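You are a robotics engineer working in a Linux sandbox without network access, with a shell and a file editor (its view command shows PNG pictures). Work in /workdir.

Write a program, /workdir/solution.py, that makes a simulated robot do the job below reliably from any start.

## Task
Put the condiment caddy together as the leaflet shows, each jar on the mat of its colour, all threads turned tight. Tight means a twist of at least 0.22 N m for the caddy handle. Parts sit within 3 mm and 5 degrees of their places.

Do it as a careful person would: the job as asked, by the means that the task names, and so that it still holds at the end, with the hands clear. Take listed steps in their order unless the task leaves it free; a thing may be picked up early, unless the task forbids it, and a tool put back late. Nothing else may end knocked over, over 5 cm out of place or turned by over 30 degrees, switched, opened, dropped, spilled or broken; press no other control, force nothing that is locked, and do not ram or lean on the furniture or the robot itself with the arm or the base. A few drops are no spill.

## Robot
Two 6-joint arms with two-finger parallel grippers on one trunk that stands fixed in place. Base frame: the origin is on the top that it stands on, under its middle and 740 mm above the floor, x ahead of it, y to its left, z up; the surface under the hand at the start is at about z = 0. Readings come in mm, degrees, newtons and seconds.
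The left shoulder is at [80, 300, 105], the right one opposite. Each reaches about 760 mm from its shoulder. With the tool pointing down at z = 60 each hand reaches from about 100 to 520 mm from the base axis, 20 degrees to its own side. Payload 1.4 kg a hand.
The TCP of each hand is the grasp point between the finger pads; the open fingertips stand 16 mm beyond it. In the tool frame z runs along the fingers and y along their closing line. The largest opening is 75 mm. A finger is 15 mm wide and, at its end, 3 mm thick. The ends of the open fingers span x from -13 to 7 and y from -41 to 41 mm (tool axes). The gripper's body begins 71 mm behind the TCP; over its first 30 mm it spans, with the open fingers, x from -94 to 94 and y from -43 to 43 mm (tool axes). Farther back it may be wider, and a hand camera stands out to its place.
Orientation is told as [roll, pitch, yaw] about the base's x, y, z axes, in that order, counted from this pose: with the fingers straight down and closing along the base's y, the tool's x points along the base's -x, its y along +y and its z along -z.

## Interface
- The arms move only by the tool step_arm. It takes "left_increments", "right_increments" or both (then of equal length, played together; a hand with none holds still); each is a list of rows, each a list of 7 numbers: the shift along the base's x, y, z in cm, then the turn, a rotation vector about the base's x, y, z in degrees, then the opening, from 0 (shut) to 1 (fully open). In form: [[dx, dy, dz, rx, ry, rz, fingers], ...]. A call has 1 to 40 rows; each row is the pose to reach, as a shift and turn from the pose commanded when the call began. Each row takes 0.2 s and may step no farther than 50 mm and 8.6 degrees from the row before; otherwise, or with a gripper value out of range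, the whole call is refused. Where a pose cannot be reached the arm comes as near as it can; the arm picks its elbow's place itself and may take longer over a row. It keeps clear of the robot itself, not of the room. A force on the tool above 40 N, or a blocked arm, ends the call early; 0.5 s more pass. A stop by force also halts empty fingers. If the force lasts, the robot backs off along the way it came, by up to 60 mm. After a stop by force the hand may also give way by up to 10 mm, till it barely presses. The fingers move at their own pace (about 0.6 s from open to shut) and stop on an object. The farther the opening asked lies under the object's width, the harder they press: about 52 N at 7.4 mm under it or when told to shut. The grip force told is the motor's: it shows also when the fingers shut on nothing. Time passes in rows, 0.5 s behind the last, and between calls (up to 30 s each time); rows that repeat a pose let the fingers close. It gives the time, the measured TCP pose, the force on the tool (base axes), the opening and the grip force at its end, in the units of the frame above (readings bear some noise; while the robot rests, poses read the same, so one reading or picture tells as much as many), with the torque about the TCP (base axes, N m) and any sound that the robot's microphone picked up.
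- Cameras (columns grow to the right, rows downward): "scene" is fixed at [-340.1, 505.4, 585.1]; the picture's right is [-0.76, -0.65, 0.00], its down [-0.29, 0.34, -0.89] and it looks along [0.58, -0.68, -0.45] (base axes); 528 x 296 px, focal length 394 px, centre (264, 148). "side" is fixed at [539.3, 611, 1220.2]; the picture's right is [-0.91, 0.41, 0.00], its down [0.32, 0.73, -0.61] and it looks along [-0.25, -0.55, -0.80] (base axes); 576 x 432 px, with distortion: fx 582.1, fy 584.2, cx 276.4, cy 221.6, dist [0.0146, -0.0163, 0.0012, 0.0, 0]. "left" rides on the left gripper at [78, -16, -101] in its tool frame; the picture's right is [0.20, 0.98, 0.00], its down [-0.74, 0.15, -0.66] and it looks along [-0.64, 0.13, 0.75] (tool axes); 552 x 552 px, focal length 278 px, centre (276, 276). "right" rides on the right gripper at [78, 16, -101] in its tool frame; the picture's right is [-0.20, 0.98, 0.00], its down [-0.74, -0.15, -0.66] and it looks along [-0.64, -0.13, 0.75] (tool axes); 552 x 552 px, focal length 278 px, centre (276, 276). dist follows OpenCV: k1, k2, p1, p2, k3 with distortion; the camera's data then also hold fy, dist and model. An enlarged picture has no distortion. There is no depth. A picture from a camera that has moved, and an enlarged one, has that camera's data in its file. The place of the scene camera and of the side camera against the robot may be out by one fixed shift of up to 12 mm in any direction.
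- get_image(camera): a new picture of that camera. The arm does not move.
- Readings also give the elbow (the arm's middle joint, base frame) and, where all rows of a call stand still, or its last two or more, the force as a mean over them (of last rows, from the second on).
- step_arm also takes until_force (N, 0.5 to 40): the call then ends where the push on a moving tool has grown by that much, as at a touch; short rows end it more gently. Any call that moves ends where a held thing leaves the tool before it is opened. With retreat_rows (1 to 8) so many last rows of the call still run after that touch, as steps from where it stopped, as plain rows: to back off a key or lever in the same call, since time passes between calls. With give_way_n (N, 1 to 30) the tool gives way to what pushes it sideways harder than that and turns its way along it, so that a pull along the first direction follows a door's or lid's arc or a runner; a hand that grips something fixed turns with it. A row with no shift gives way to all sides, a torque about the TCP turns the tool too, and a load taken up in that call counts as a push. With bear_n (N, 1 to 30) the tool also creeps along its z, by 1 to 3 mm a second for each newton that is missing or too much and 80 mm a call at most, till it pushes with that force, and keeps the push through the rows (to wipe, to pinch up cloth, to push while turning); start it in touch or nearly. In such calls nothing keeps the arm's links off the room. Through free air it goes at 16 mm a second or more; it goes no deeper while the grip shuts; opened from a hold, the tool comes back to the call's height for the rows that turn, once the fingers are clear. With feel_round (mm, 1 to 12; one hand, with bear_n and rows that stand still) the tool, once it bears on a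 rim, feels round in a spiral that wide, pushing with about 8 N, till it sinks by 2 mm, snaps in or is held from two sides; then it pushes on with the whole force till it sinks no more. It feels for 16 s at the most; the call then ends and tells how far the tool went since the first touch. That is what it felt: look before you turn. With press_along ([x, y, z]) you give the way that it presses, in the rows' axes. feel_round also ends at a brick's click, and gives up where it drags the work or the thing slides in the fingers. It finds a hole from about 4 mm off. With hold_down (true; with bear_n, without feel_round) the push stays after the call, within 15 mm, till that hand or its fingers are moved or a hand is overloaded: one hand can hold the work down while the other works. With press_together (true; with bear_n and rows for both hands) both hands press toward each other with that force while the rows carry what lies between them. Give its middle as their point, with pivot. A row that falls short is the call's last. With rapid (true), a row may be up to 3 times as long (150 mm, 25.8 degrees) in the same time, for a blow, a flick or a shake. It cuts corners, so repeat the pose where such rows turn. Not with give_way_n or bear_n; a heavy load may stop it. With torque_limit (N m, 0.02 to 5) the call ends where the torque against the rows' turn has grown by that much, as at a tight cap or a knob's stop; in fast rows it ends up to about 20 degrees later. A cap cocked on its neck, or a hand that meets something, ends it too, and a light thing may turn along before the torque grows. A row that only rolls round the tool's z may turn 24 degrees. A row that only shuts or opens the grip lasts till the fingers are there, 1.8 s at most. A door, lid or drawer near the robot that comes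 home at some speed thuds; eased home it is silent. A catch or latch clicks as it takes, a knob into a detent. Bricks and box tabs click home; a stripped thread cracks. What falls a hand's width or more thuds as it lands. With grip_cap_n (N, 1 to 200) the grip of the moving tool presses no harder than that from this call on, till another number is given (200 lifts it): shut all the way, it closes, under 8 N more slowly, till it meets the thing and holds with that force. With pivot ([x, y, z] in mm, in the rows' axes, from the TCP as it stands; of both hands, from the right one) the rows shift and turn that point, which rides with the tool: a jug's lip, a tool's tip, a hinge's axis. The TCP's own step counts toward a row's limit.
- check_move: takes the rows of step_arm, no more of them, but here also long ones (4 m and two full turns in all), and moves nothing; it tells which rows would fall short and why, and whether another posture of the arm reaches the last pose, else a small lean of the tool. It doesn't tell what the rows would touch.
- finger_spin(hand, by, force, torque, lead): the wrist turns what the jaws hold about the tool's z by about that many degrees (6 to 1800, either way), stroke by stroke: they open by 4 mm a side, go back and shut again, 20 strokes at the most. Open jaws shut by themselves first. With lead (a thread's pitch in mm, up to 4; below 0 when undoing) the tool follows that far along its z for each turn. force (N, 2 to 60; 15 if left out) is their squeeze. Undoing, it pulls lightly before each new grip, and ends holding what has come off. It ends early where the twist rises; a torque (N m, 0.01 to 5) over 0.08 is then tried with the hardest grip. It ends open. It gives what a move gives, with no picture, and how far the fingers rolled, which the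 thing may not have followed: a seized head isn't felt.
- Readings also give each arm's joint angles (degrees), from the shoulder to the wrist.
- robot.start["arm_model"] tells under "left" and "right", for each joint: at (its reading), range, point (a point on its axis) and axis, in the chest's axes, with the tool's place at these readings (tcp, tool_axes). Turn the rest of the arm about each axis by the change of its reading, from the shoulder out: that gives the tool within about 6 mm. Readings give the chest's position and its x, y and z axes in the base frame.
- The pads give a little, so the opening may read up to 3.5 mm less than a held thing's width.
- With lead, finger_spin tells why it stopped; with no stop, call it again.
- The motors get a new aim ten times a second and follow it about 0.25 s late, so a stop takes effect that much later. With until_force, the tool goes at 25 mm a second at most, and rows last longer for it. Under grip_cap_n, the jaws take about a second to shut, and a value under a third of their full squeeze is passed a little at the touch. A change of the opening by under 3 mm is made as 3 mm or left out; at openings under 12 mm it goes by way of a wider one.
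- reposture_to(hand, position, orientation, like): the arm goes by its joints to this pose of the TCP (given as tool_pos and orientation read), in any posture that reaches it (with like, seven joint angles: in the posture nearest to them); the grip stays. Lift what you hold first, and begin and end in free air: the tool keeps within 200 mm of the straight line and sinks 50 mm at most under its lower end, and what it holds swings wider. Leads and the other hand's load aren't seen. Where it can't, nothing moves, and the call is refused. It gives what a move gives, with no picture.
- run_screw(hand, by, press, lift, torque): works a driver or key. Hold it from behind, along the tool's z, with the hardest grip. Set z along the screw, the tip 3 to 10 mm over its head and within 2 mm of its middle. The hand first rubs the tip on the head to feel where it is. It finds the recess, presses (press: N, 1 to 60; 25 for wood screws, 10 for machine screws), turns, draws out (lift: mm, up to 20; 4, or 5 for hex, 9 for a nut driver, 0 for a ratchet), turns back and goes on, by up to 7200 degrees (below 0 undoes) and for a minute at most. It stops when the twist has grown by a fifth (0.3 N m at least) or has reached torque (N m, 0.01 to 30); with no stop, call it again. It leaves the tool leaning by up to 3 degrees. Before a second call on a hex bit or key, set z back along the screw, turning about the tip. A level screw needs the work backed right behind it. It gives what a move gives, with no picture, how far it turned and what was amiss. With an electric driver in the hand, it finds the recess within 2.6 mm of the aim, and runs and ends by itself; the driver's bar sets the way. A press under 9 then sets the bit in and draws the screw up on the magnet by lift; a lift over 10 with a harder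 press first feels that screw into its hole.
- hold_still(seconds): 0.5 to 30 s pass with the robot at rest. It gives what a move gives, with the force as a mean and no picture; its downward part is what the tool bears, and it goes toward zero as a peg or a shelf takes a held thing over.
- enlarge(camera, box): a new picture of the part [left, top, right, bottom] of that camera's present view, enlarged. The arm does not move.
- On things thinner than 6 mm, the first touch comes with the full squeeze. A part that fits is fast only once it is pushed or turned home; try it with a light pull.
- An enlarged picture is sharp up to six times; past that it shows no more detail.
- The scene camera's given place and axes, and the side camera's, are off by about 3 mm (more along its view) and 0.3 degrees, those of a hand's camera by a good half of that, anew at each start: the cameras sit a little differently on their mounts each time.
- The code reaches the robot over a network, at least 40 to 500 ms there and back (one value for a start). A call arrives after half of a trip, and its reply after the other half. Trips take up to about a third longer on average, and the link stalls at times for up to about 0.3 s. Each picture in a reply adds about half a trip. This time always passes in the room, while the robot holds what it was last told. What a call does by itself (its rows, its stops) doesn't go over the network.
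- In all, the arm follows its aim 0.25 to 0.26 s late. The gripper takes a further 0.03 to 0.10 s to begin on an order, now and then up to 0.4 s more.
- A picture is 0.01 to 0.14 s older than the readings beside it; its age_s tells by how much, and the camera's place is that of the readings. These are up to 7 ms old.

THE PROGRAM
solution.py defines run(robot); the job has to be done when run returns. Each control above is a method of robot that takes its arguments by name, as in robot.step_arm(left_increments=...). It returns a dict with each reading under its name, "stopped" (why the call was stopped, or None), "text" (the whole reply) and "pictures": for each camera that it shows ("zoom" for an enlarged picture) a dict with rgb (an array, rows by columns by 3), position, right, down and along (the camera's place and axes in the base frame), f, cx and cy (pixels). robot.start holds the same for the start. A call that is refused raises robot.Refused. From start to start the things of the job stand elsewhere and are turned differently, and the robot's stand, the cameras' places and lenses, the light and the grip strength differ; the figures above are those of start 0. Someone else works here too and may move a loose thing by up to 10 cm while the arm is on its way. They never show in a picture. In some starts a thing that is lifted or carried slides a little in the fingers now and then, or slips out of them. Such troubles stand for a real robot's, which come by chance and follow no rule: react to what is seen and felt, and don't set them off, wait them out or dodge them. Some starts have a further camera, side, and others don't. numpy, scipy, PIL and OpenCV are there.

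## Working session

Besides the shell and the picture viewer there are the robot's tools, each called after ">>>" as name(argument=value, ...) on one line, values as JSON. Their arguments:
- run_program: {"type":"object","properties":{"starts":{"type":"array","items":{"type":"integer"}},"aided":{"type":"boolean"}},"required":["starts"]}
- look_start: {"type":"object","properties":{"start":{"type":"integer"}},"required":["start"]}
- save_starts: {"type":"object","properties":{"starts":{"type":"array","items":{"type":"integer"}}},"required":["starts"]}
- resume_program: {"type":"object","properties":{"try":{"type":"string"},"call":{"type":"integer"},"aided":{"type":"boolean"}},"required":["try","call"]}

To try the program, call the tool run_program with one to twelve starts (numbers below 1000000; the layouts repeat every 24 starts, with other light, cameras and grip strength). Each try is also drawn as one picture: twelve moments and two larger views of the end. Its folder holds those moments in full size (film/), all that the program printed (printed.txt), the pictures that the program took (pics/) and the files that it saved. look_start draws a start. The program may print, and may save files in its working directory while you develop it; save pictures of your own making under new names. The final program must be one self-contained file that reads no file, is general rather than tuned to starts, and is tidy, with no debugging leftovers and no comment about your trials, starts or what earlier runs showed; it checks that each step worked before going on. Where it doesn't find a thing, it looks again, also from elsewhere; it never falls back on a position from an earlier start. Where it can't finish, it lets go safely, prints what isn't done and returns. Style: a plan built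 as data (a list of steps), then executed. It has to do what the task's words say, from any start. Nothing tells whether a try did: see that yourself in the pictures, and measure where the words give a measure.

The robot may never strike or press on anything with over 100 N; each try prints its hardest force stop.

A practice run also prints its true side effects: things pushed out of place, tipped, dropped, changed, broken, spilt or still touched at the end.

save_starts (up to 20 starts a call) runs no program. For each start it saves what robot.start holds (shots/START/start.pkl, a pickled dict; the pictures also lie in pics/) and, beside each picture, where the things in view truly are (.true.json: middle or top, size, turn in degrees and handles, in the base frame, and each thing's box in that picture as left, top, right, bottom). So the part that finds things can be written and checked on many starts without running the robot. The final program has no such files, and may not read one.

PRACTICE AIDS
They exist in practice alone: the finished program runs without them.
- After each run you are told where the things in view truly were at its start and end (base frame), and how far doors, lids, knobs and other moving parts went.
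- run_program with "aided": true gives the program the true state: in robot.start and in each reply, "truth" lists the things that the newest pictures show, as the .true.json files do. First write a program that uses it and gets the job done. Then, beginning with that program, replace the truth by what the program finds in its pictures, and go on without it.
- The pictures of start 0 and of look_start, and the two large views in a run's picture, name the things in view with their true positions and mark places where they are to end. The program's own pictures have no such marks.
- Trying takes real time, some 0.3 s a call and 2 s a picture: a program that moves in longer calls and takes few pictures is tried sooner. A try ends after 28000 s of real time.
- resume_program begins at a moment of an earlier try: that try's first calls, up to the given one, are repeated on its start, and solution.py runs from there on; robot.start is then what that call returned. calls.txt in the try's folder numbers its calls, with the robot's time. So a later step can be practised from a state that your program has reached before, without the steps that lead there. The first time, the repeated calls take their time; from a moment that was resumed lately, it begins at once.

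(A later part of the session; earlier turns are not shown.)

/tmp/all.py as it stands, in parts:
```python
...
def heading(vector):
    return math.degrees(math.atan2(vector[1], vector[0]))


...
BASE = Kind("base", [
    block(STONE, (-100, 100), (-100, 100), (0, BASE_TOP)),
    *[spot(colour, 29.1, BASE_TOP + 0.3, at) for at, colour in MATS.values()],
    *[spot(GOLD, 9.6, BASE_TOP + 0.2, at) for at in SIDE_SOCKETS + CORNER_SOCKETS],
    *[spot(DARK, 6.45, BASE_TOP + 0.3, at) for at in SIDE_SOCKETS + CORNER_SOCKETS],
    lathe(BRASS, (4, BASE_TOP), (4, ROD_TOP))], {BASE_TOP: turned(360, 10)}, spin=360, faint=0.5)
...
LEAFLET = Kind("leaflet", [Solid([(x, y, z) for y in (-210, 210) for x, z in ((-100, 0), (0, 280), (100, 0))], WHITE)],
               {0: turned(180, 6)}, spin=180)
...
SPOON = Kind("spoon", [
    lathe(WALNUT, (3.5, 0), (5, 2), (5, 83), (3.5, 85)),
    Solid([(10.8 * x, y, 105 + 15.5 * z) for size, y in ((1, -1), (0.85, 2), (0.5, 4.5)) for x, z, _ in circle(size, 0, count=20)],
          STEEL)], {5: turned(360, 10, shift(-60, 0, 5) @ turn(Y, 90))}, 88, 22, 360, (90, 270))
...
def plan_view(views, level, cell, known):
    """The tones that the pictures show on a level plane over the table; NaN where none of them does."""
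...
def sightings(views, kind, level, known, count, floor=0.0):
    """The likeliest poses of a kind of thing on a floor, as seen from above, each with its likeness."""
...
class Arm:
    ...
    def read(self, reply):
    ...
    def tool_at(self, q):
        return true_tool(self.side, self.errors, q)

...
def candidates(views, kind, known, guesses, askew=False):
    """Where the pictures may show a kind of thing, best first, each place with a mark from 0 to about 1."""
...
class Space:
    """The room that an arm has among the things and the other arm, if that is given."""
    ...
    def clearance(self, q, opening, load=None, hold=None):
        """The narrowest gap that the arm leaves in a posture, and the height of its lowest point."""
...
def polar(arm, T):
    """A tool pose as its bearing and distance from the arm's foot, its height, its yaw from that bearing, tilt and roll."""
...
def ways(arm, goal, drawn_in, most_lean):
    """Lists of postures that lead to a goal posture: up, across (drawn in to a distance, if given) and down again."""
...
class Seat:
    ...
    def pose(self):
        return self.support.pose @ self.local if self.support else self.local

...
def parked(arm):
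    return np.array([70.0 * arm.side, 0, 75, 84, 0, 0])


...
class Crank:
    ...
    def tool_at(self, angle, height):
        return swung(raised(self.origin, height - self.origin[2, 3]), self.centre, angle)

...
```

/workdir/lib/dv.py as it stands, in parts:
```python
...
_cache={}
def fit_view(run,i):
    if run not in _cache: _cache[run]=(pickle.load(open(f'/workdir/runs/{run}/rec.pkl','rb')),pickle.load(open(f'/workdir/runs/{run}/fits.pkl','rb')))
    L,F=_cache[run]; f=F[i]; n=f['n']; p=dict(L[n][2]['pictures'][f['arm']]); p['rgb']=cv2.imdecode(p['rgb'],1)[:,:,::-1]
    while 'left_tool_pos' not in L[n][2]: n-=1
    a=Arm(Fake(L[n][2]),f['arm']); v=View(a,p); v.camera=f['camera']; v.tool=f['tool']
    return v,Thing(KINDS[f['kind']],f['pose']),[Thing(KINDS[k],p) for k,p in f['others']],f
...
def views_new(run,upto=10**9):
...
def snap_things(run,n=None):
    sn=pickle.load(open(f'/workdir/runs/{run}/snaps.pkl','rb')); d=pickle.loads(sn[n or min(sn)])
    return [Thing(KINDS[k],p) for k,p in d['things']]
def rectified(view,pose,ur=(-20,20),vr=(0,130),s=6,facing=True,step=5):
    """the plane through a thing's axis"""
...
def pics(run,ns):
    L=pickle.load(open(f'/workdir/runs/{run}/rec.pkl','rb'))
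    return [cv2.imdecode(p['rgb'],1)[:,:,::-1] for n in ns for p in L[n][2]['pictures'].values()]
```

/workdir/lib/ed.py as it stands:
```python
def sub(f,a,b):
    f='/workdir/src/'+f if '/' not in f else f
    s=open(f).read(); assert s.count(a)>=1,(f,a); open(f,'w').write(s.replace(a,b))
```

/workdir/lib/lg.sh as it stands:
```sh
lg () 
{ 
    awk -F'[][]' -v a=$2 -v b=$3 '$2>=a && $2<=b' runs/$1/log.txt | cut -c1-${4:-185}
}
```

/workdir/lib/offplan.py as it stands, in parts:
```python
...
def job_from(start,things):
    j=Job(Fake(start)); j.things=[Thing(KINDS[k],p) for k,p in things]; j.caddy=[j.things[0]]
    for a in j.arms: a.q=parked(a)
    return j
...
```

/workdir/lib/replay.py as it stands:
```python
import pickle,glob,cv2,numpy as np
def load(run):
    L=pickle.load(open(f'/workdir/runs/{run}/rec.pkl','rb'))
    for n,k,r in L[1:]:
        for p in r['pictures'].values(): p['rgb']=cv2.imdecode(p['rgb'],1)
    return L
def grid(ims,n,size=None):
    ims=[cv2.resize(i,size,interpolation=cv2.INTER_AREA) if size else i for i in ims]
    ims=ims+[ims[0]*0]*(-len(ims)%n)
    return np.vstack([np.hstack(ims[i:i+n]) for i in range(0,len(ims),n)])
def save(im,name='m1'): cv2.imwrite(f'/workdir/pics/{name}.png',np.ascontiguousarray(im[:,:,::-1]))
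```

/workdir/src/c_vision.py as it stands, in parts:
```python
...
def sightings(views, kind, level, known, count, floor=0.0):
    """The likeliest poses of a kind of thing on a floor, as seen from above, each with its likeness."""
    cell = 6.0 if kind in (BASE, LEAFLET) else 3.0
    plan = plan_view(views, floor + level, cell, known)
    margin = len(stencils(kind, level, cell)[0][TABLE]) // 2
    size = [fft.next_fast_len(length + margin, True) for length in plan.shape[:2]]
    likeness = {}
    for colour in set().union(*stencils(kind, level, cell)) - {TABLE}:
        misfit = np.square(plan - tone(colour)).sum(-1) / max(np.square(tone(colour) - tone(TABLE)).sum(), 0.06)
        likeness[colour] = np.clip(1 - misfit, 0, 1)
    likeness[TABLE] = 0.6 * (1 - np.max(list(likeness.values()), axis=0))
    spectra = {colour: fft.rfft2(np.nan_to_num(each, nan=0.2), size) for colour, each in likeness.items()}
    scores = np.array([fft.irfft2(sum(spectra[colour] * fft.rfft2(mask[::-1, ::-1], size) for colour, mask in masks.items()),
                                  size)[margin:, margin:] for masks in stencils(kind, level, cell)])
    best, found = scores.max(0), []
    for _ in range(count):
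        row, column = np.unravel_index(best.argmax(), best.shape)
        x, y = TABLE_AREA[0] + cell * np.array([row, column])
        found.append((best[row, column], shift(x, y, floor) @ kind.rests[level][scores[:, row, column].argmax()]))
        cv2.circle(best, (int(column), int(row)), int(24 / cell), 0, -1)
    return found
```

View /workdir/pics/m1.png

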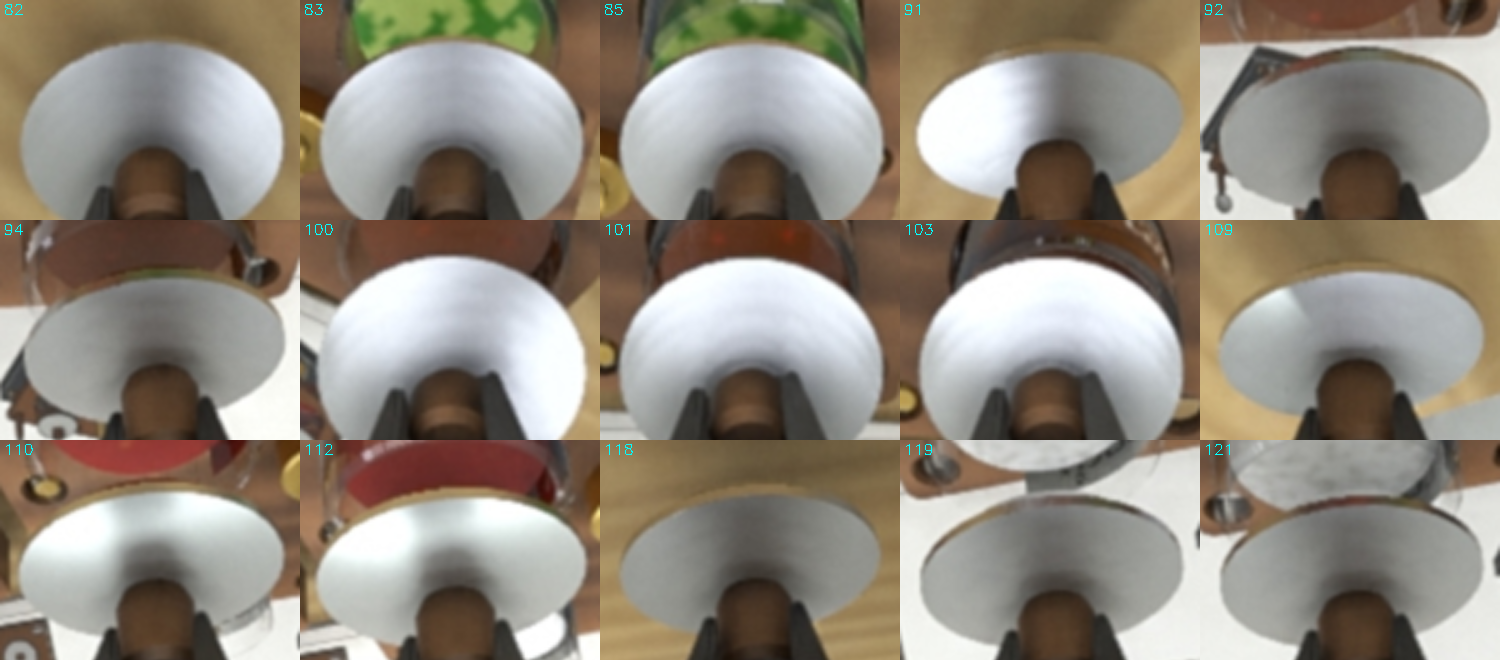

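```bash
cd /workdir && cat > /tmp/a.py <<'E'
import sys; sys.path.insert(0,'/workdir/lib')
from dv import *
ims=[cv2.resize(p,(400,400)) for p in pics('025_start8',[263,265,267])+pics('025_start11',[371,373,375])]
row=grid(ims,3)
rs=[]
import dv
for run in ('025_start11','025_start6'):
    fit_view(run,0); F=dv._cache[run][1]
    ids=[i for i,f in enumerate(F) if f['kind']=='spoon']
    for i in ids[:2]+ids[2:3]:
        v,t,o,f=fit_view(run,i); rs.append(rectified(v,f['prior'],(-8,8),(-5,128),6,step=10))
r=np.hstack(rs); r=cv2.resize(r,(r.shape[1]*800//r.shape[0],800))
save(np.hstack([row,r]))
E
timeout 300 python3 /tmp/a.py; grep "spoon" runs/025_start11/log.txt | sed -n '/^\[4[0-9][0-9]\]/p' | head -20
```

```text
[425] confirm spoon [ 198.3 -282.2   62.3] True
[425]     spoon [ 380.7 -452.8    7.9] -84 0 err [ 1.6 -0.7 -0.8] tilt 0 yaw -0
[425]     spoon [ 389.  -536.1    8. ] -84 1 err [ 0.9  0.7 -0.7] tilt 0 yaw -0
[425]     spoon [ 392.8 -577.7    8.2] -84 1 err [ 1.1 -0.8 -0.6] tilt 0 yaw -0
[425]     spoon [ 198.3 -282.2   62.3] -168 90 err [-34.4  -3.3   0.4] tilt 89 yaw -83
[425] TROUBLE no hand can bring a spoon to its place
[447] confirm spoon [ 389.4 -536.8    8.4] True
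[451] confirm spoon [ 393.9 -577.7    8.5] True
[455] confirm spoon [ 379.6 -451.8    8.2] True
[459] confirm spoon [ 198.6 -281.9   63. ] True
[459]     spoon [ 389.4 -536.8    8.4] -84 0 err [ 1.1 -1.4 -0.4] tilt 0 yaw -0
[459]     spoon [ 393.9 -577.7    8.5] -84 1 err [ 1.3 -1.7 -0.3] tilt 0 yaw -0
[459]     spoon [ 379.6 -451.8    8.2] -84 1 err [ 0.9  0.9 -0.6] tilt 0 yaw -0
[459]     spoon [ 198.6 -281.9   63. ] 5 90 err [-34.2  -2.9   0.9] tilt 89 yaw 90
[459] TROUBLE no hand can bring a spoon to its place
[475] confirm spoon [ 389.2 -536.9    8.5] True
[479] confirm spoon [ 393.9 -578.8    9.3] True
[483] confirm spoon [ 379.  -452.3    8.3] True
[487] confirm spoon [ 198.4 -282.6   63.6] True
[487]     spoon [ 389.2 -536.9    8.5] -84 1 err [ 1.1 -1.9 -0.3] tilt 0 yaw -0
```

View /workdir/pics/m1.png

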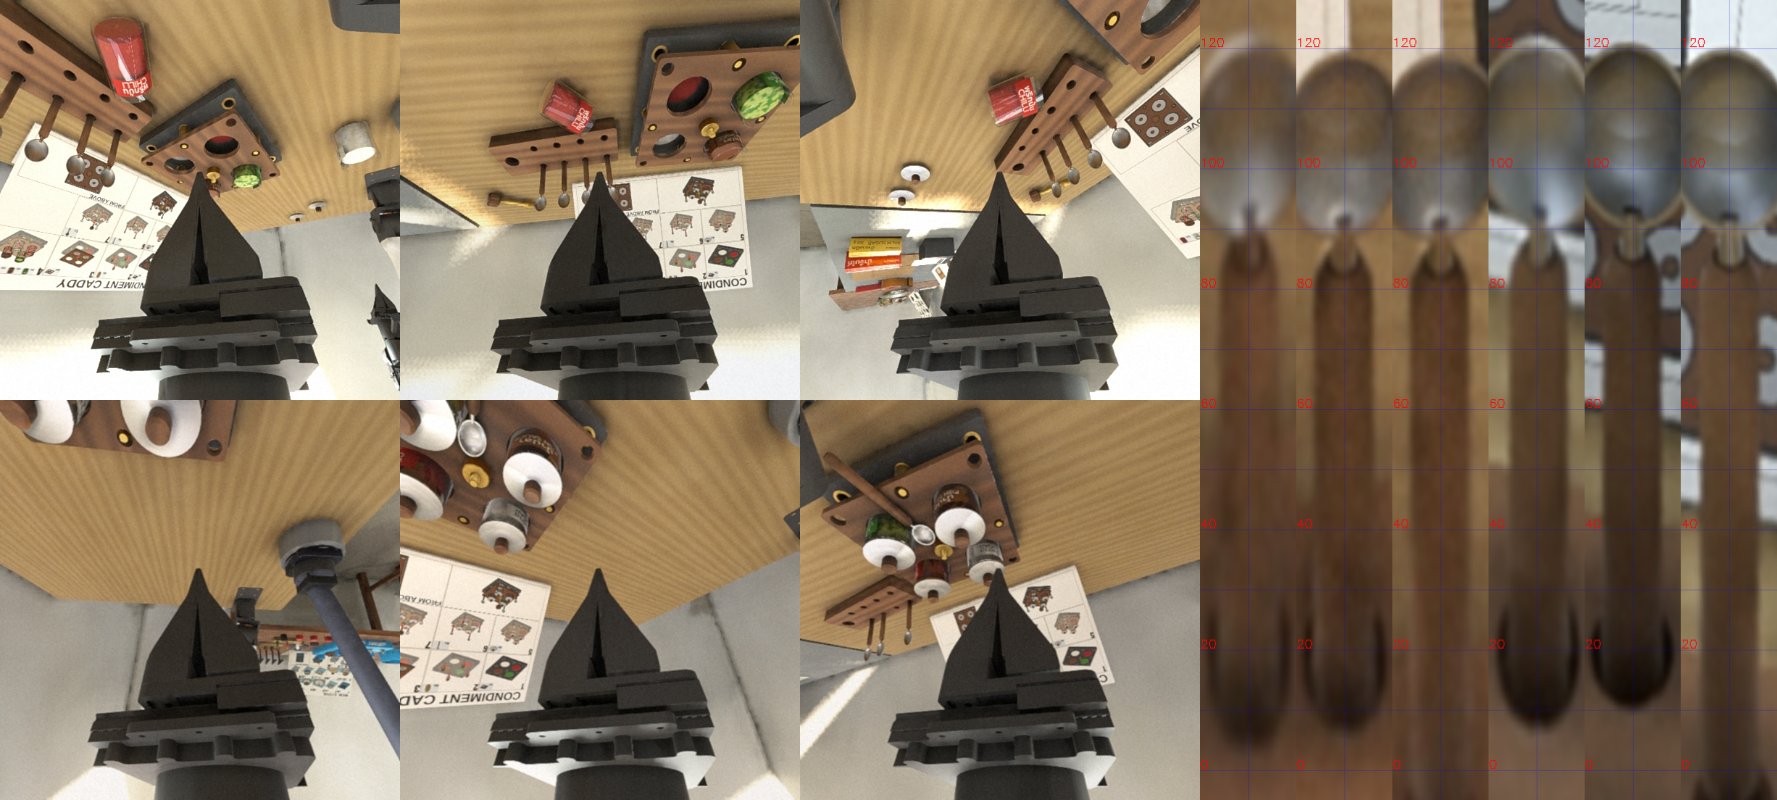

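```bash
cd /workdir && cat lib/offplan.py; cat > /tmp/a.py <<'E'
import sys; sys.path.insert(0,'/workdir/lib')
from offplan import *
run='025_start9'
L=pickle.load(open(f'/workdir/runs/{run}/rec.pkl','rb')); sn=pickle.load(open(f'/workdir/runs/{run}/snaps.pkl','rb')); d=pickle.loads(sn[452])
j=job_from(L[454][2],d['things'])
for a,s in zip(j.arms,d['arms']): a.errors=s['errors']
l,r=j.arms; print(l.q,r.q,polar(r,r.tool),r.opening)
sp=Space(r,l,j.things); print(sp.clearance(r.q,47),sp.clearance(parked(r),47))
for dr in (None,330,240,170,120):
    for w in ways(r,parked(r),dr,30):
        g=np.array([sp.clearance(q,47)[0] for q in w]); k=g.argmin(); print(dr,len(w),g.min().round(),k,w[k],r.tool_at(w[k])[:3,3],np.abs(np.diff(w,axis=0)).max().round())
t=time.time(); [sp.clearance(r.q,47) for _ in range(100)]; print((time.time()-t)*10,'ms')
E
timeout 300 python3 /tmp/a.py
```

```text
import sys; sys.path.insert(0,'/workdir/lib')
from dv import *
def job_from(start,things):
    j=Job(Fake(start)); j.things=[Thing(KINDS[k],p) for k,p in things]; j.caddy=[j.things[0]]
    for a in j.arms: a.q=parked(a)
    return j
def dry(j,steps=None,routes=True):
    tot=time.time()
    for step in steps or PLAN:
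        for n in range(4):
            seat=Seat(j.caddy[0],step.seat,step.rims,ROUND if step.then else step.kind.spin,bool(step.then)); t=time.time()
            try: c=j.choose(step,seat)
            except Trouble as e: print('  !!',step.text,e); break
            a=c.arm; tk=c.take@inverse(c.hold); pt=c.seat.pose@inverse(c.hold); t1=time.time()-t; t=time.time(); note=''
            if routes:
                try:
                    j.other(a).q=parked(j.other(a)); a.opening=a.width=c.thing.kind.width+13
                    q=a.solve_leaning(raised(tk,58)); route(Space(a,j.other(a),j.things),q); a.q=a.solve(raised(tk,28)); a.load=c.thing; a.hold=c.hold; a.opening=a.width=c.thing.kind.width
                    q=a.solve_leaning(raised(pt,c.seat.rims[0]+24)); route(Space(a,j.other(a),j.others(c.thing)),q)
                except Trouble as e: note='!! '+str(e)
                a.load=None; q=a.solve_leaning(raised(pt,60)); a.q=q if q is not None else a.solve_leaning(raised(pt,38))
            home=c.seat.support is j.caddy[0]
            print('  ',step.text[:16].ljust(16),a.name[0],'%.1f'%c.cost,polar(a,tk)[[1,3,4]].round(),polar(a,pt)[[1,3,4]].round(),'' if home else f'spot {c.seat.pose[:2,3].round()}','%.1fs %.1fs'%(t1,time.time()-t),note,flush=True)
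            c.thing.pose=c.seat.pose
            if home: j.caddy.append(c.thing); break
    print('  total %.0fs'%(time.time()-tot))
[70.  0. 75. 84.  0.  0.] [-70.   0.  75.  84.   0.   0.] [-71.  290.8 246.    2.1  21.9   1.2] 47.0
(np.float64(-9.561977567332008), np.float64(228.07701590452825)) (np.float64(-9.561977567332008), np.float64(228.07701590452825))Traceback (most recent call last):
  File "/tmp/a.py", line 11, in <module>
    g=np.array([sp.clearance(q,47)[0] for q in w]); k=g.argmin(); print(dr,len(w),g.min().round(),k,w[k],r.tool_at(w[k])[:3,3],np.abs(np.diff(w,axis=0)).max().round())
                                                                                                                               ~~~~~~~~~~~~~~~~~~~~~~~~~~~~~^^
    return umr_maximum(a, axis, None, out, keepdims, initial, where)
ValueError: zero-size array to reduction operation maximum which has no identity
```

```bash
cd /workdir && . lib/lg.sh; grep -n "CRANK\|spoon  q" runs/025_start0/log.txt | cut -c1-170 | head -30
```

```text
396:[353]   fit#126 spoon  q0.76 moved [ 0.  -0.3  0.   0.1 -0.2  0. ] at [ 403.1 -419.9    8.6] err [-1.1 -0.4 -0.2] tilt 0 yaw -0
400:[356]   fit#128 spoon  q0.65 moved [-0.1 -0.2 -0.  -0.3 -0.1 -0. ] at [ 403.1 -420.4    8.6] err [-1.2 -0.5 -0.2] tilt 0 yaw -0
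416:[367] CRANK -120 100
421:[371]   fit#135 spoon  q0.80 moved [-0.3  0.2  0.  -0.4  0.7 -0. ] at [ 398.8 -184.1   11. ] err [-0.1 -0.8 -0.8] tilt 0 yaw -2
426:[373]   fit#137 spoon  q0.88 moved [ 0.2  0.6  0.   0.1 -0.  -0. ] at [ 403.4 -504.7    8.6] err [-0.8 -0.8 -0.2] tilt 0 yaw -0
430:[376]   fit#139 spoon  q0.93 moved [-0.1  0.   0.   0.1  0.2 -0. ] at [ 403.8 -504.2    8.9] err [-0.3 -0.4  0.2] tilt 0 yaw -0
445:[386] CRANK -105 120
450:[390]   fit#146 spoon  q0.64 moved [ 0.3  0.1  0.  -0.3  0.7 -0. ] at [ 400.6 -348.4   12.9] err [-0.4 -1.1  1.1] tilt 0 yaw -0
455:[392]   fit#148 spoon  q0.80 moved [ 0.   0.  -0.  -0.2 -0.4  0. ] at [ 402.7 -461.8    8.6] err [-1.5 -0.6 -0.2] tilt 0 yaw -0
459:[395]   fit#150 spoon  q0.74 moved [-0.1 -0.1  0.  -0.1  0.4 -0. ] at [ 403.  -462.4    8.6] err [-0.9 -1.1 -0.1] tilt 0 yaw -0
474:[405] CRANK -110 115
479:[409]   fit#157 spoon  q0.82 moved [-0.   0.2  0.  -0.4  0.5 -0. ] at [ 234.8 -185.4   11.1] err [ 0.2 -0.1 -0.7] tilt 0 yaw 0
484:[411]   fit#159 spoon  q0.77 moved [ 0.1  0.3  0.  -0.3  0.2 -0. ] at [ 404.2 -545.7    8.3] err [-0.3 -0.  -0.5] tilt 0 yaw -0
488:[414]   fit#161 spoon  q0.80 moved [ 0.  -0.3 -0.  -0.3 -0.2 -0. ] at [ 405.1 -545.6    8.9] err [0.4 0.9 0.1] tilt 0 yaw 0
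504:[425] CRANK -120 85
509:[429]   fit#168 spoon  q0.70 moved [-0.1  0.3  0.  -0.3  1.1 -0. ] at [ 237.  -348.8   10.7] err [ 0.5  1.3 -1. ] tilt 0 yaw -1
574:[483] CRANK -65 75
632:[534] CRANK -95 50
```

```bash
cd /workdir && cat > /tmp/a.py <<'E'
import sys; sys.path.insert(0,'/workdir/lib')
from offplan import *
run='025_start0'
L=pickle.load(open(f'/workdir/runs/{run}/rec.pkl','rb')); last=None
for n in sorted(L):
    for t in L[n][2].get('truth') or []:
        if t['name']=='condiment spoon' and np.hypot(t['centre'][0]-235,t['centre'][1]+187)<10 and (t['yaw'],t['tilt'])!=last: last=(t['yaw'],t['tilt']); print(n,t['centre'],last,end=' | ')
print()
run='025_start9'
L=pickle.load(open(f'/workdir/runs/{run}/rec.pkl','rb')); sn=pickle.load(open(f'/workdir/runs/{run}/snaps.pkl','rb')); d=pickle.loads(sn[452])
j=job_from(L[454][2],d['things'])
for a,s in zip(j.arms,d['arms']): a.errors=s['errors']; a.read(L[454][2])
l,r=j.arms; print(l.q,r.q,polar(r,r.tool),r.opening)
for t in j.things:
    g=Space(r,None,[t]).clearance(parked(r),47)[0]
    if g<25: print(t.kind.name,t.pose[:3,3],heading(t.pose[:3,0]),g)
sp=Space(r,l,j.things); print(sp.clearance(r.q,47),sp.clearance(parked(r),47))
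for dr in (None,330,240,170,120):
    for w in ways(r,parked(r),dr,30):
        g=np.array([sp.clearance(q,47)[0] for q in w]); k=g.argmin(); print(dr,len(w),g.min().round(),k,w[k],r.tool_at(w[k])[:3,3],np.abs(np.diff(w,axis=0)).max().round())
t=time.time(); [sp.clearance(r.q,47) for _ in range(100)]; print((time.time()-t)*10,'ms')
E
timeout 300 python3 /tmp/a.py; grep leaflet runs/025_start*/log.txt | cut -c1-100
```

```text
399 [234.0, -186.0, 139.0] (-59.0, 1) | 401 [235.0, -186.0, 123.0] (-60.0, 1) | 406 [234.0, -186.0, 72.0] (0.0, 1) | 407 [235.0, -185.0, 72.0] (0.0, 0) | 486 [233.0, -185.0, 72.0] (13.0, 3) | 536 [234.0, -186.0, 72.0] (12.0, 1) | 538 [235.0, -187.0, 72.0] (12.0, 0) | 
[70.6  1.  73.6 85.   0.8  0.3] [ 44.4  26.3  95.2  86.1 -61.2  56.6] [  73.7  340.6  160.9 -103.7  -64.     4.1] 47.0
leaflet [ 259.1 -558.3   -0.1] 88.35957308412848 -9.561977567332008
(np.float64(27.82660381096889), np.float64(95.98698055449705)) (np.float64(-9.561977567332008), np.float64(228.07701590452825))
None 29 -18.0 25 [-55.4   3.2  73.6  85.1   2.2  10.2] [ 225.4 -545.4  237.2] 5.0
None 30 -18.0 26 [-55.4   3.3  73.3  85.4   2.2  10.2] [ 225.4 -545.4  238.2] 5.0
2.6848649978637695 ms
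runs/025_start0/log.txt:[87]     leaflet [ 560.8 -329.8   -0.1] 1 0 
runs/025_start10/log.txt:[83]     leaflet [ 594.3 -271.6    0.4] 4 0 
runs/025_start11/log.txt:[89]     leaflet [ 614.7 -295.1   -0.1] 0 0 
runs/025_start4/log.txt:[85]     leaflet [ 612.5 -195.2    0.2] 0 0 
runs/025_start5/log.txt:[89]     leaflet [ 614.4 -294.6    0.2] 0 0 
runs/025_start6/log.txt:[91]     leaflet [606.8 179.6  -0.2] -3 0 
runs/025_start8/log.txt:[89]     leaflet [ 614.5 -140.8    0.1] 0 0 
runs/025_start9/log.txt:[91]     leaflet [ 259.1 -558.3   -0.1] 88 0 
```

```bash
cd /workdir && cat > /tmp/a.py <<'E'
import sys; sys.path.insert(0,'/workdir/lib')
from offplan import *
run='025_start0'
L=pickle.load(open(f'/workdir/runs/{run}/rec.pkl','rb')); last=None
for n in sorted(L):
    for t in L[n][2].get('truth') or []:
        if t['name']=='condiment spoon' and np.hypot(t['centre'][0]-235,t['centre'][1]+187)<10 and 460<n<492: print(n,t['centre'],t['yaw'],t['tilt'],end=' | ')
print()
sn=pickle.load(open(f'/workdir/runs/{run}/snaps.pkl','rb')); d=pickle.loads(sn[483])
j=job_from(L[483][2],d['things'])
for a,s in zip(j.arms,d['arms']): a.errors=s['errors']
r=j.arms[1]; sp=[t for t in j.things if t.kind is SPOON and np.hypot(*(t.pose[:2,3]-(235,-187)))<10]
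for n in range(469,487):
    if 'left_tool_pos' in L[n][2]:
        r.read(L[n][2]); print(n,r.q,polar(r,r.tool),Space(r,None,sp).clearance(r.q,35)[0])
arms,V,L=views_new('025_start9',46)
known=[t for t in snap_things('025_start9') if t.kind is BASE]
g=sightings(V,LEAFLET,0,known,4)
for l,p in g: print(l,p[:2,3],heading(p[:3,0]))
for m,t in candidates(V,LEAFLET,known,g): print('cand',m,t.pose[:2,3],heading(t.pose[:3,0]))
pl=plan_view(V,0,3.0,[]); g=np.exp(pl[...,0]*4); im=np.nan_to_num(np.dstack([g*np.exp(-pl[...,2]),g,g*np.exp(pl[...,1]/1.5)])).clip(0,255).astype(np.uint8)[::-1,::-1]
cv2.imwrite('/workdir/pics/m1.png',cv2.resize(im,None,fx=2,fy=2))
E
timeout 300 python3 /tmp/a.py
```

```text
461 [235.0, -185.0, 72.0] 0.0 0 | 462 [235.0, -185.0, 72.0] 0.0 0 | 463 [235.0, -185.0, 72.0] 0.0 0 | 464 [235.0, -185.0, 72.0] 0.0 0 | 465 [235.0, -185.0, 72.0] 0.0 0 | 466 [235.0, -185.0, 72.0] 0.0 0 | 467 [235.0, -185.0, 72.0] 0.0 0 | 468 [235.0, -185.0, 72.0] 0.0 0 | 469 [235.0, -185.0, 72.0] 0.0 0 | 470 [235.0, -185.0, 72.0] 0.0 0 | 471 [235.0, -185.0, 72.0] 0.0 0 | 472 [235.0, -185.0, 72.0] 0.0 0 | 473 [235.0, -185.0, 72.0] 0.0 0 | 474 [235.0, -185.0, 72.0] 0.0 0 | 475 [235.0, -185.0, 72.0] 0.0 0 | 476 [235.0, -185.0, 72.0] 0.0 0 | 477 [235.0, -185.0, 72.0] 0.0 0 | 478 [235.0, -185.0, 72.0] 0.0 0 | 479 [235.0, -185.0, 72.0] 0.0 0 | 480 [235.0, -185.0, 72.0] 0.0 0 | 481 [235.0, -185.0, 72.0] 0.0 0 | 482 [235.0, -185.0, 72.0] 0.0 0 | 483 [235.0, -185.0, 72.0] 0.0 0 | 484 [235.0, -185.0, 72.0] 0.0 0 | 485 [235.0, -185.0, 72.0] 0.0 0 | 486 [233.0, -185.0, 72.0] 13.0 3 | 487 [233.0, -185.0, 72.0] 13.0 3 | 488 [233.0, -185.0, 72.0] 13.0 3 | 489 [233.0, -185.0, 72.0] 13.0 3 | 490 [233.0, -185.0, 72.0] 13.0 3 | 491 [233.0, -185.0, 72.0] 13.0 3 | 
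469 [  7.9 -22.6 111.3  59.1   2.3   5.1] [  7.3 252.3 185.2  -5.5  31.7   0.7] 30.0
470 [  8.6 -18.3 107.2  62.1   3.7   7.4] [  7.4 258.3 186.7  -7.7  28.6   0.2] 30.0
471 [  9.  -19.  107.2  62.2   4.3   8.5] [  7.7 257.2 189.6  -8.8  29.3   0.4] 30.0
472 [  8.5 -19.3 106.6  62.6   4.    7.8] [  7.3 256.7 193.7  -8.1  29.8   0.4] 30.0
474 [  8.6 -18.6 105.6  63.5   4.1   8.1] [  7.2 256.9 195.2  -8.3  29.2   0.3] 30.0
475 [  8.9 -19.9 108.   61.4   4.3   8.5] [  7.5 256.5 190.   -8.7  30.2   0.6] 30.0
476 [  8.6 -21.  109.1  60.5   4.2   8.3] [  7.2 255.3 189.3  -8.5  31.    0.7] 30.0
477 [  8.4 -19.2 107.3  61.9   3.4   6.9] [  7.3 257.8 190.1  -7.2  29.6   0.4] 30.0
478 [  8.7 -18.9 105.3  66.6   3.3   6.7] [  7.6 244.7 193.8  -7.   26.6  -0. ] 30.0
479 [  8.4 -20.2 105.   64.9   3.    6.6] [  7.6 249.9 202.6  -7.   29.8   0.7] 30.0
481 [  9.1 -20.9 107.4  63.3   3.7   7.2] [  7.8 248.9 194.3  -7.4  29.8   0.3] 30.0
482 [  9.  -21.  107.3  63.1   3.7   7. ] [  7.7 249.6 195.7  -7.3  30.2   0.3] 30.0
483 [  9.  -22.  111.4  59.9   3.7   7. ] [  7.7 249.5 181.   -7.2  30.3   0.3] 30.0
484 [  9.1 -22.5 112.3  59.2   3.8   7.1] [  7.7 249.1 178.4  -7.3  30.5   0.3] 30.0
485 [20.  -4.6 96.6 85.1 29.8 82.5] [  9.7 256.2 178.5 -73.7  30.2  -1.1] 30.0
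486 [20.2 -4.7 96.7 85.  30.5 83. ] [  9.4 256.9 178.6 -73.8  30.9  -1. ] 30.0
0.67108744 [ 232. -566.] 90.0
0.6700086 [ 310. -566.] 90.0
0.66990095 [ 268. -566.] 90.0
0.6670594 [ 340. -566.] 90.0
cand 0.27299285 [ 334.6 -563.6] 89.77400572948005
cand 0.22115473 [ 255.1 -561.4] 88.95036082931483
cand 0.21652122 [ 347.2 -564.9] 89.27937589035268
cand 0.16559064 [ 245.6 -560.7] 88.60717327295099
```

View /workdir/pics/m1.png

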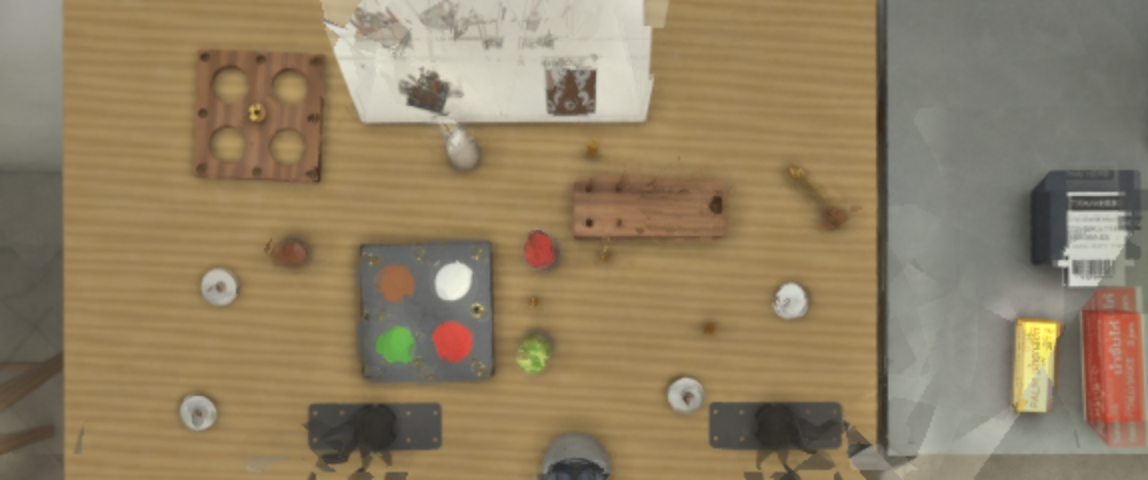

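```bash
cd /workdir && cat > /tmp/a.py <<'E'
import sys; sys.path.insert(0,'/workdir/lib')
from offplan import *
run='025_start0'
L=pickle.load(open(f'/workdir/runs/{run}/rec.pkl','rb')); last=None
for n in (485,486,500,534,535,536,537,538):
    print(n,L[n][0],[(t['name'][-5:],t['centre'],t['yaw'],t['tilt']) for t in L[n][2].get('truth') or [] if t['name'] in('caddy base','ring plate') or t['name']=='condiment spoon' and t['centre'][0]<300])
E
timeout 300 python3 /tmp/a.py; . lib/lg.sh; lg 025_start0 487 580 150 | grep -v "^\[[0-9]*\]     [a-z][a-z]" | sed -n '1,200p' | grep -n "CARRY\|CRANK\|torque\|confirm\|SNAP" | cut -c1-190; cp -r runs/025_start0/film.png pics/m2.png
```

```text
485 step_arm [(' base', [318.0, -266.0, 42.0], 1.0, 0), ('plate', [318.0, -267.0, 60.0], -89.0, 0), ('spoon', [235.0, -185.0, 72.0], 0.0, 0), ('spoon', [238.0, -350.0, 72.0], 1.0, 0)]
486 step_arm [(' base', [318.0, -266.0, 42.0], 1.0, 0), ('plate', [317.0, -266.0, 60.0], -89.0, 0), ('spoon', [233.0, -185.0, 72.0], 13.0, 3), ('spoon', [234.0, -348.0, 72.0], 1.0, 4)]
500 step_arm [(' base', [318.0, -266.0, 42.0], 1.0, 0), ('plate', [317.0, -266.0, 60.0], -89.0, 0), ('spoon', [233.0, -185.0, 72.0], 13.0, 3), ('spoon', [234.0, -348.0, 72.0], 1.0, 4)]
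534 step_arm [(' base', [318.0, -266.0, 42.0], 1.0, 0), ('plate', [317.0, -266.0, 60.0], -89.0, 0), ('spoon', [233.0, -185.0, 72.0], 13.0, 3), ('spoon', [234.0, -348.0, 72.0], 1.0, 4)]
535 step_arm [(' base', [318.0, -266.0, 42.0], 1.0, 0), ('plate', [317.0, -266.0, 60.0], -89.0, 0), ('spoon', [233.0, -185.0, 72.0], 13.0, 3), ('spoon', [234.0, -348.0, 72.0], 1.0, 4)]
536 step_arm [(' base', [318.0, -266.0, 42.0], 1.0, 0), ('plate', [317.0, -266.0, 60.0], -89.0, 0), ('spoon', [234.0, -186.0, 72.0], 12.0, 1), ('spoon', [234.0, -348.0, 72.0], 1.0, 4)]
537 step_arm [(' base', [318.0, -266.0, 42.0], 1.0, 0), ('plate', [317.0, -266.0, 60.0], -89.0, 0), ('spoon', [234.0, -186.0, 72.0], 12.0, 1), ('spoon', [234.0, -348.0, 72.0], 1.0, 4)]
538 step_arm [(' base', [318.0, -266.0, 42.0], 1.0, 0), ('plate', [317.0, -266.0, 60.0], -89.0, 0), ('spoon', [235.0, -187.0, 72.0], 12.0, 0), ('spoon', [234.0, -348.0, 72.0], 1.0, 4)]
9:[499] confirm handle [282.4  28.2  10.4] True
11:[499] CARRY handle r 14.2 [282.  28.] [325.  49.  10.  12.] [422. 106. -77.  -0.] spot [360.   0.]
29:[516] SNAP put t=888
33:[519] CARRY handle r 3.3 [358.   2.] [420.  -0.  30.  -0.] [255.  23.  30.  -0.] 
51:[534] SNAP put t=915
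52:[534] CRANK -95 50
60:[542]     r 22 rows {'torque_limit': 0.55} at [ 316.8 -263.1  173.2] miss [ 1.4  1.8 -0.6 -0.6 -0.   1.2] F [ 1.7 -0.3 -1.3] T [-16.  53.   5.] w35.0 
65:[547]     r 22 rows {'torque_limit': 0.55} at [ 317.1 -263.5  174.3] miss [ 1.8  1.4 -0.5  0.2 -0.   1.1] F [0.7 0.4 0.7] T [-35.  43.   5.] w34.8 
69:[551]     r 22 rows {'torque_limit': 0.55} at [ 316.8 -263.4  173.8] miss [ 1.5  1.5 -0.4 -0.4 -0.2  1.3] F [1.8 0.  0. ] T [-20.  67.  -2.] w35.0 
73:[555]     r 22 rows {'torque_limit': 0.55} at [ 316.6 -262.8  175.5] miss [ 1.3  2.1 -0.5 -0.4 -0.1  1.6] F [ 2.6 -0.1  1.2] T [-15.  74.   2.] w34.8 
78:[560]     r 22 rows {'torque_limit': 0.55} at [ 316.8 -263.6  173.9] miss [ 1.5  1.3 -0.2 -0.   0.   1. ] F [0.6 0.4 0. ] T [-32.  25.   0.] w34.8 
82:[564]     r 22 rows {'torque_limit': 0.55} at [ 316.7 -263.5  174.2] miss [ 1.4  1.4 -0.7  0.  -0.   1.5] F [0.6 1.  0.1] T [-36.  51.   4.] w35.0 
86:[568]     r 22 rows {'torque_limit': 0.55} at [ 316.3 -264.   175.1] miss [ 1.   0.9 -0.3 -0.7 -0.5  2.8] F [ 4.1 -0.3 -0.9] T [-30.  89.  25.] w34.8 
90:[572] NOTE stopped in row 4 (right hand): the torque grew by the amount asked; the commanded pose is now the measured one ['stopped in row 4 (right ha
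91:[572]     r 22 rows {'torque_limit': 0.55} at [ 317.4 -268.5  175.5] miss [  2.1  -3.6  -0.1  -0.4   0.2 130.3] F [-0.8  1.4 -1.1] T [  9.  -5. -17.] 
95:[576] NOTE stopped in row 3 (right hand): the torque grew by the amount asked; the commanded pose is now the measured one ['stopped in row 3 (right ha
96:[576]     r 22 rows {'torque_limit': 0.55} at [ 317.5 -268.8  175.1] miss [  2.2  -3.8   0.1  -0.4  -0.3 142. ] F [-3.1 -0.1  0.2] T [ 13. -28. -33.] 
```

```bash
cd /workdir && python3 - <<'E'
import sys; sys.path.insert(0,'lib')
from ed import sub
sub('src/c_vision.py',"""    best, found = scores.max(0), []
""","""    best, found = scores.max(0), []
    spacing = max(24, 0.5 * margin * cell)
""")
sub('src/c_vision.py',"int(24 / cell), 0, -1)","int(spacing / cell), 0, -1)")
E
cat > /tmp/b.py <<'E'
import sys; sys.path.insert(0,'/workdir/lib')
from offplan import *
for run in sys.argv[1:]:
    L=pickle.load(open(f'/workdir/runs/{run}/rec.pkl','rb'))
    ns=[n for n in sorted(L) if L[n][0]=='get_image'][19]
    arms,V,L=views_new(run,ns)
    known=[t for t in snap_things(run) if t.kind is BASE]
    g=sightings(V,LEAFLET,0,known,4)
    print(run,[f'{l:.2f} {p[:2,3]}' for l,p in g])
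    print('    ',[f'{m:.2f} {t.pose[:2,3].round()} {heading(t.pose[:3,0]):.0f}' for m,t in candidates(V,LEAFLET,known,g)],flush=True)
E
timeout 560 python3 /tmp/b.py 025_start{0,4,5,6,8,9,10,11} 022_start{1,2,3,7}
```

```text
025_start0 ['0.70 [ 556. -326.]', '0.62 [ 562. -452.]', '0.61 [598. 574.]', '0.59 [484. 466.]']
     ['0.48 [ 561. -328.] 2', '0.26 [457. 467.] 90', '0.22 [ 563. -442.] 2', '0.13 [634. 579.] -5']
025_start4 ['0.65 [ 598. -194.]', '0.59 [574. 646.]', '0.59 [478. 562.]', '0.58 [484. 736.]']
     ['0.68 [ 613. -195.] -0', '0.30 [480. 564.] 89', '0.23 [600. 672.] -0', '0.01 [479. 734.] 93']
025_start5 ['0.65 [ 598. -296.]', '0.62 [574. 574.]', '0.62 [466. 466.]', '0.60 [280. 466.]']
     ['0.53 [ 615. -295.] 0', '0.30 [454. 467.] 90', '0.16 [320. 468.] 90', '0.11 [629. 581.] -4']
025_start6 ['0.68 [598. 178.]', '0.67 [ 304. -464.]', '0.65 [ 430. -470.]', '0.62 [ 178. -458.]']
     ['0.66 [607. 180.] -3', '0.16 [ 424. -464.] 93', '0.13 [ 297. -469.] 90', '0.13 [ 167. -462.] 88']
025_start8 ['0.66 [ 598. -140.]', '0.60 [460. 616.]', '0.57 [ 232. -764.]', '0.57 [ 376. -764.]']
     ['0.62 [ 615. -141.] 0', '0.35 [449. 618.] 90', '0.32 [ 248. -820.] 89', '0.13 [ 396. -816.] 92']
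025_start9 ['0.67 [ 232. -566.]', '0.66 [ 364. -566.]', '0.64 [598. 100.]', '0.62 [ 490. -560.]']
     ['0.63 [615. 106.] 0', '0.29 [ 461. -556.] 91', '0.21 [ 356. -566.] 89', '0.17 [ 246. -561.] 89']
025_start10 ['0.68 [ 592. -272.]', '0.61 [574. 574.]', '0.59 [484. 466.]', '0.56 [352. 466.]']
     ['0.52 [ 595. -272.] 4', '0.26 [467. 466.] 90', '0.22 [390. 469.] 89', '0.04 [624. 585.] -0']
025_start11 ['0.64 [ 610. -296.]', '0.61 [574. 574.]', '0.60 [466. 466.]', '0.58 [334. 466.]']
     ['0.48 [ 614. -295.] -0', '0.23 [454. 467.] 90', '0.18 [382. 475.] 89', '0.10 [629. 581.] -5']
022_start1 ['0.65 [ 220. -758.]', '0.65 [598. -92.]', '0.63 [ 346. -764.]', '0.61 [ 478. -764.]']
     ['0.69 [615. -97.] -0', '0.37 [ 240. -757.] 90', '0.36 [ 357. -757.] 90', '0.18 [ 498. -757.] 90']
022_start2 ['0.68 [592.  64.]', '0.63 [ 310. -566.]', '0.61 [ 184. -560.]', '0.61 [ 436. -560.]']
     ['0.69 [597.  80.] -1', '0.22 [ 193. -557.] 89', '0.22 [ 308. -566.] 90', '0.13 [ 406. -561.] 92']
022_start3 ['0.66 [598. -86.]', '0.65 [ 460. -764.]', '0.63 [ 334. -758.]', '0.61 [ 208. -752.]']
     ['0.62 [610. -92.] 1', '0.41 [ 413. -756.] 90', '0.28 [ 234. -755.] 90', '0.17 [ 323. -756.] 89']
022_start7 ['0.64 [ 598. -296.]', '0.62 [598. 580.]', '0.59 [484. 760.]', '0.58 [478. 634.]']
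     ['0.44 [ 615. -296.] 0', '0.12 [630. 580.] -0', '0.02 [502. 640.] -15', '0.01 [475. 757.] 92']
```

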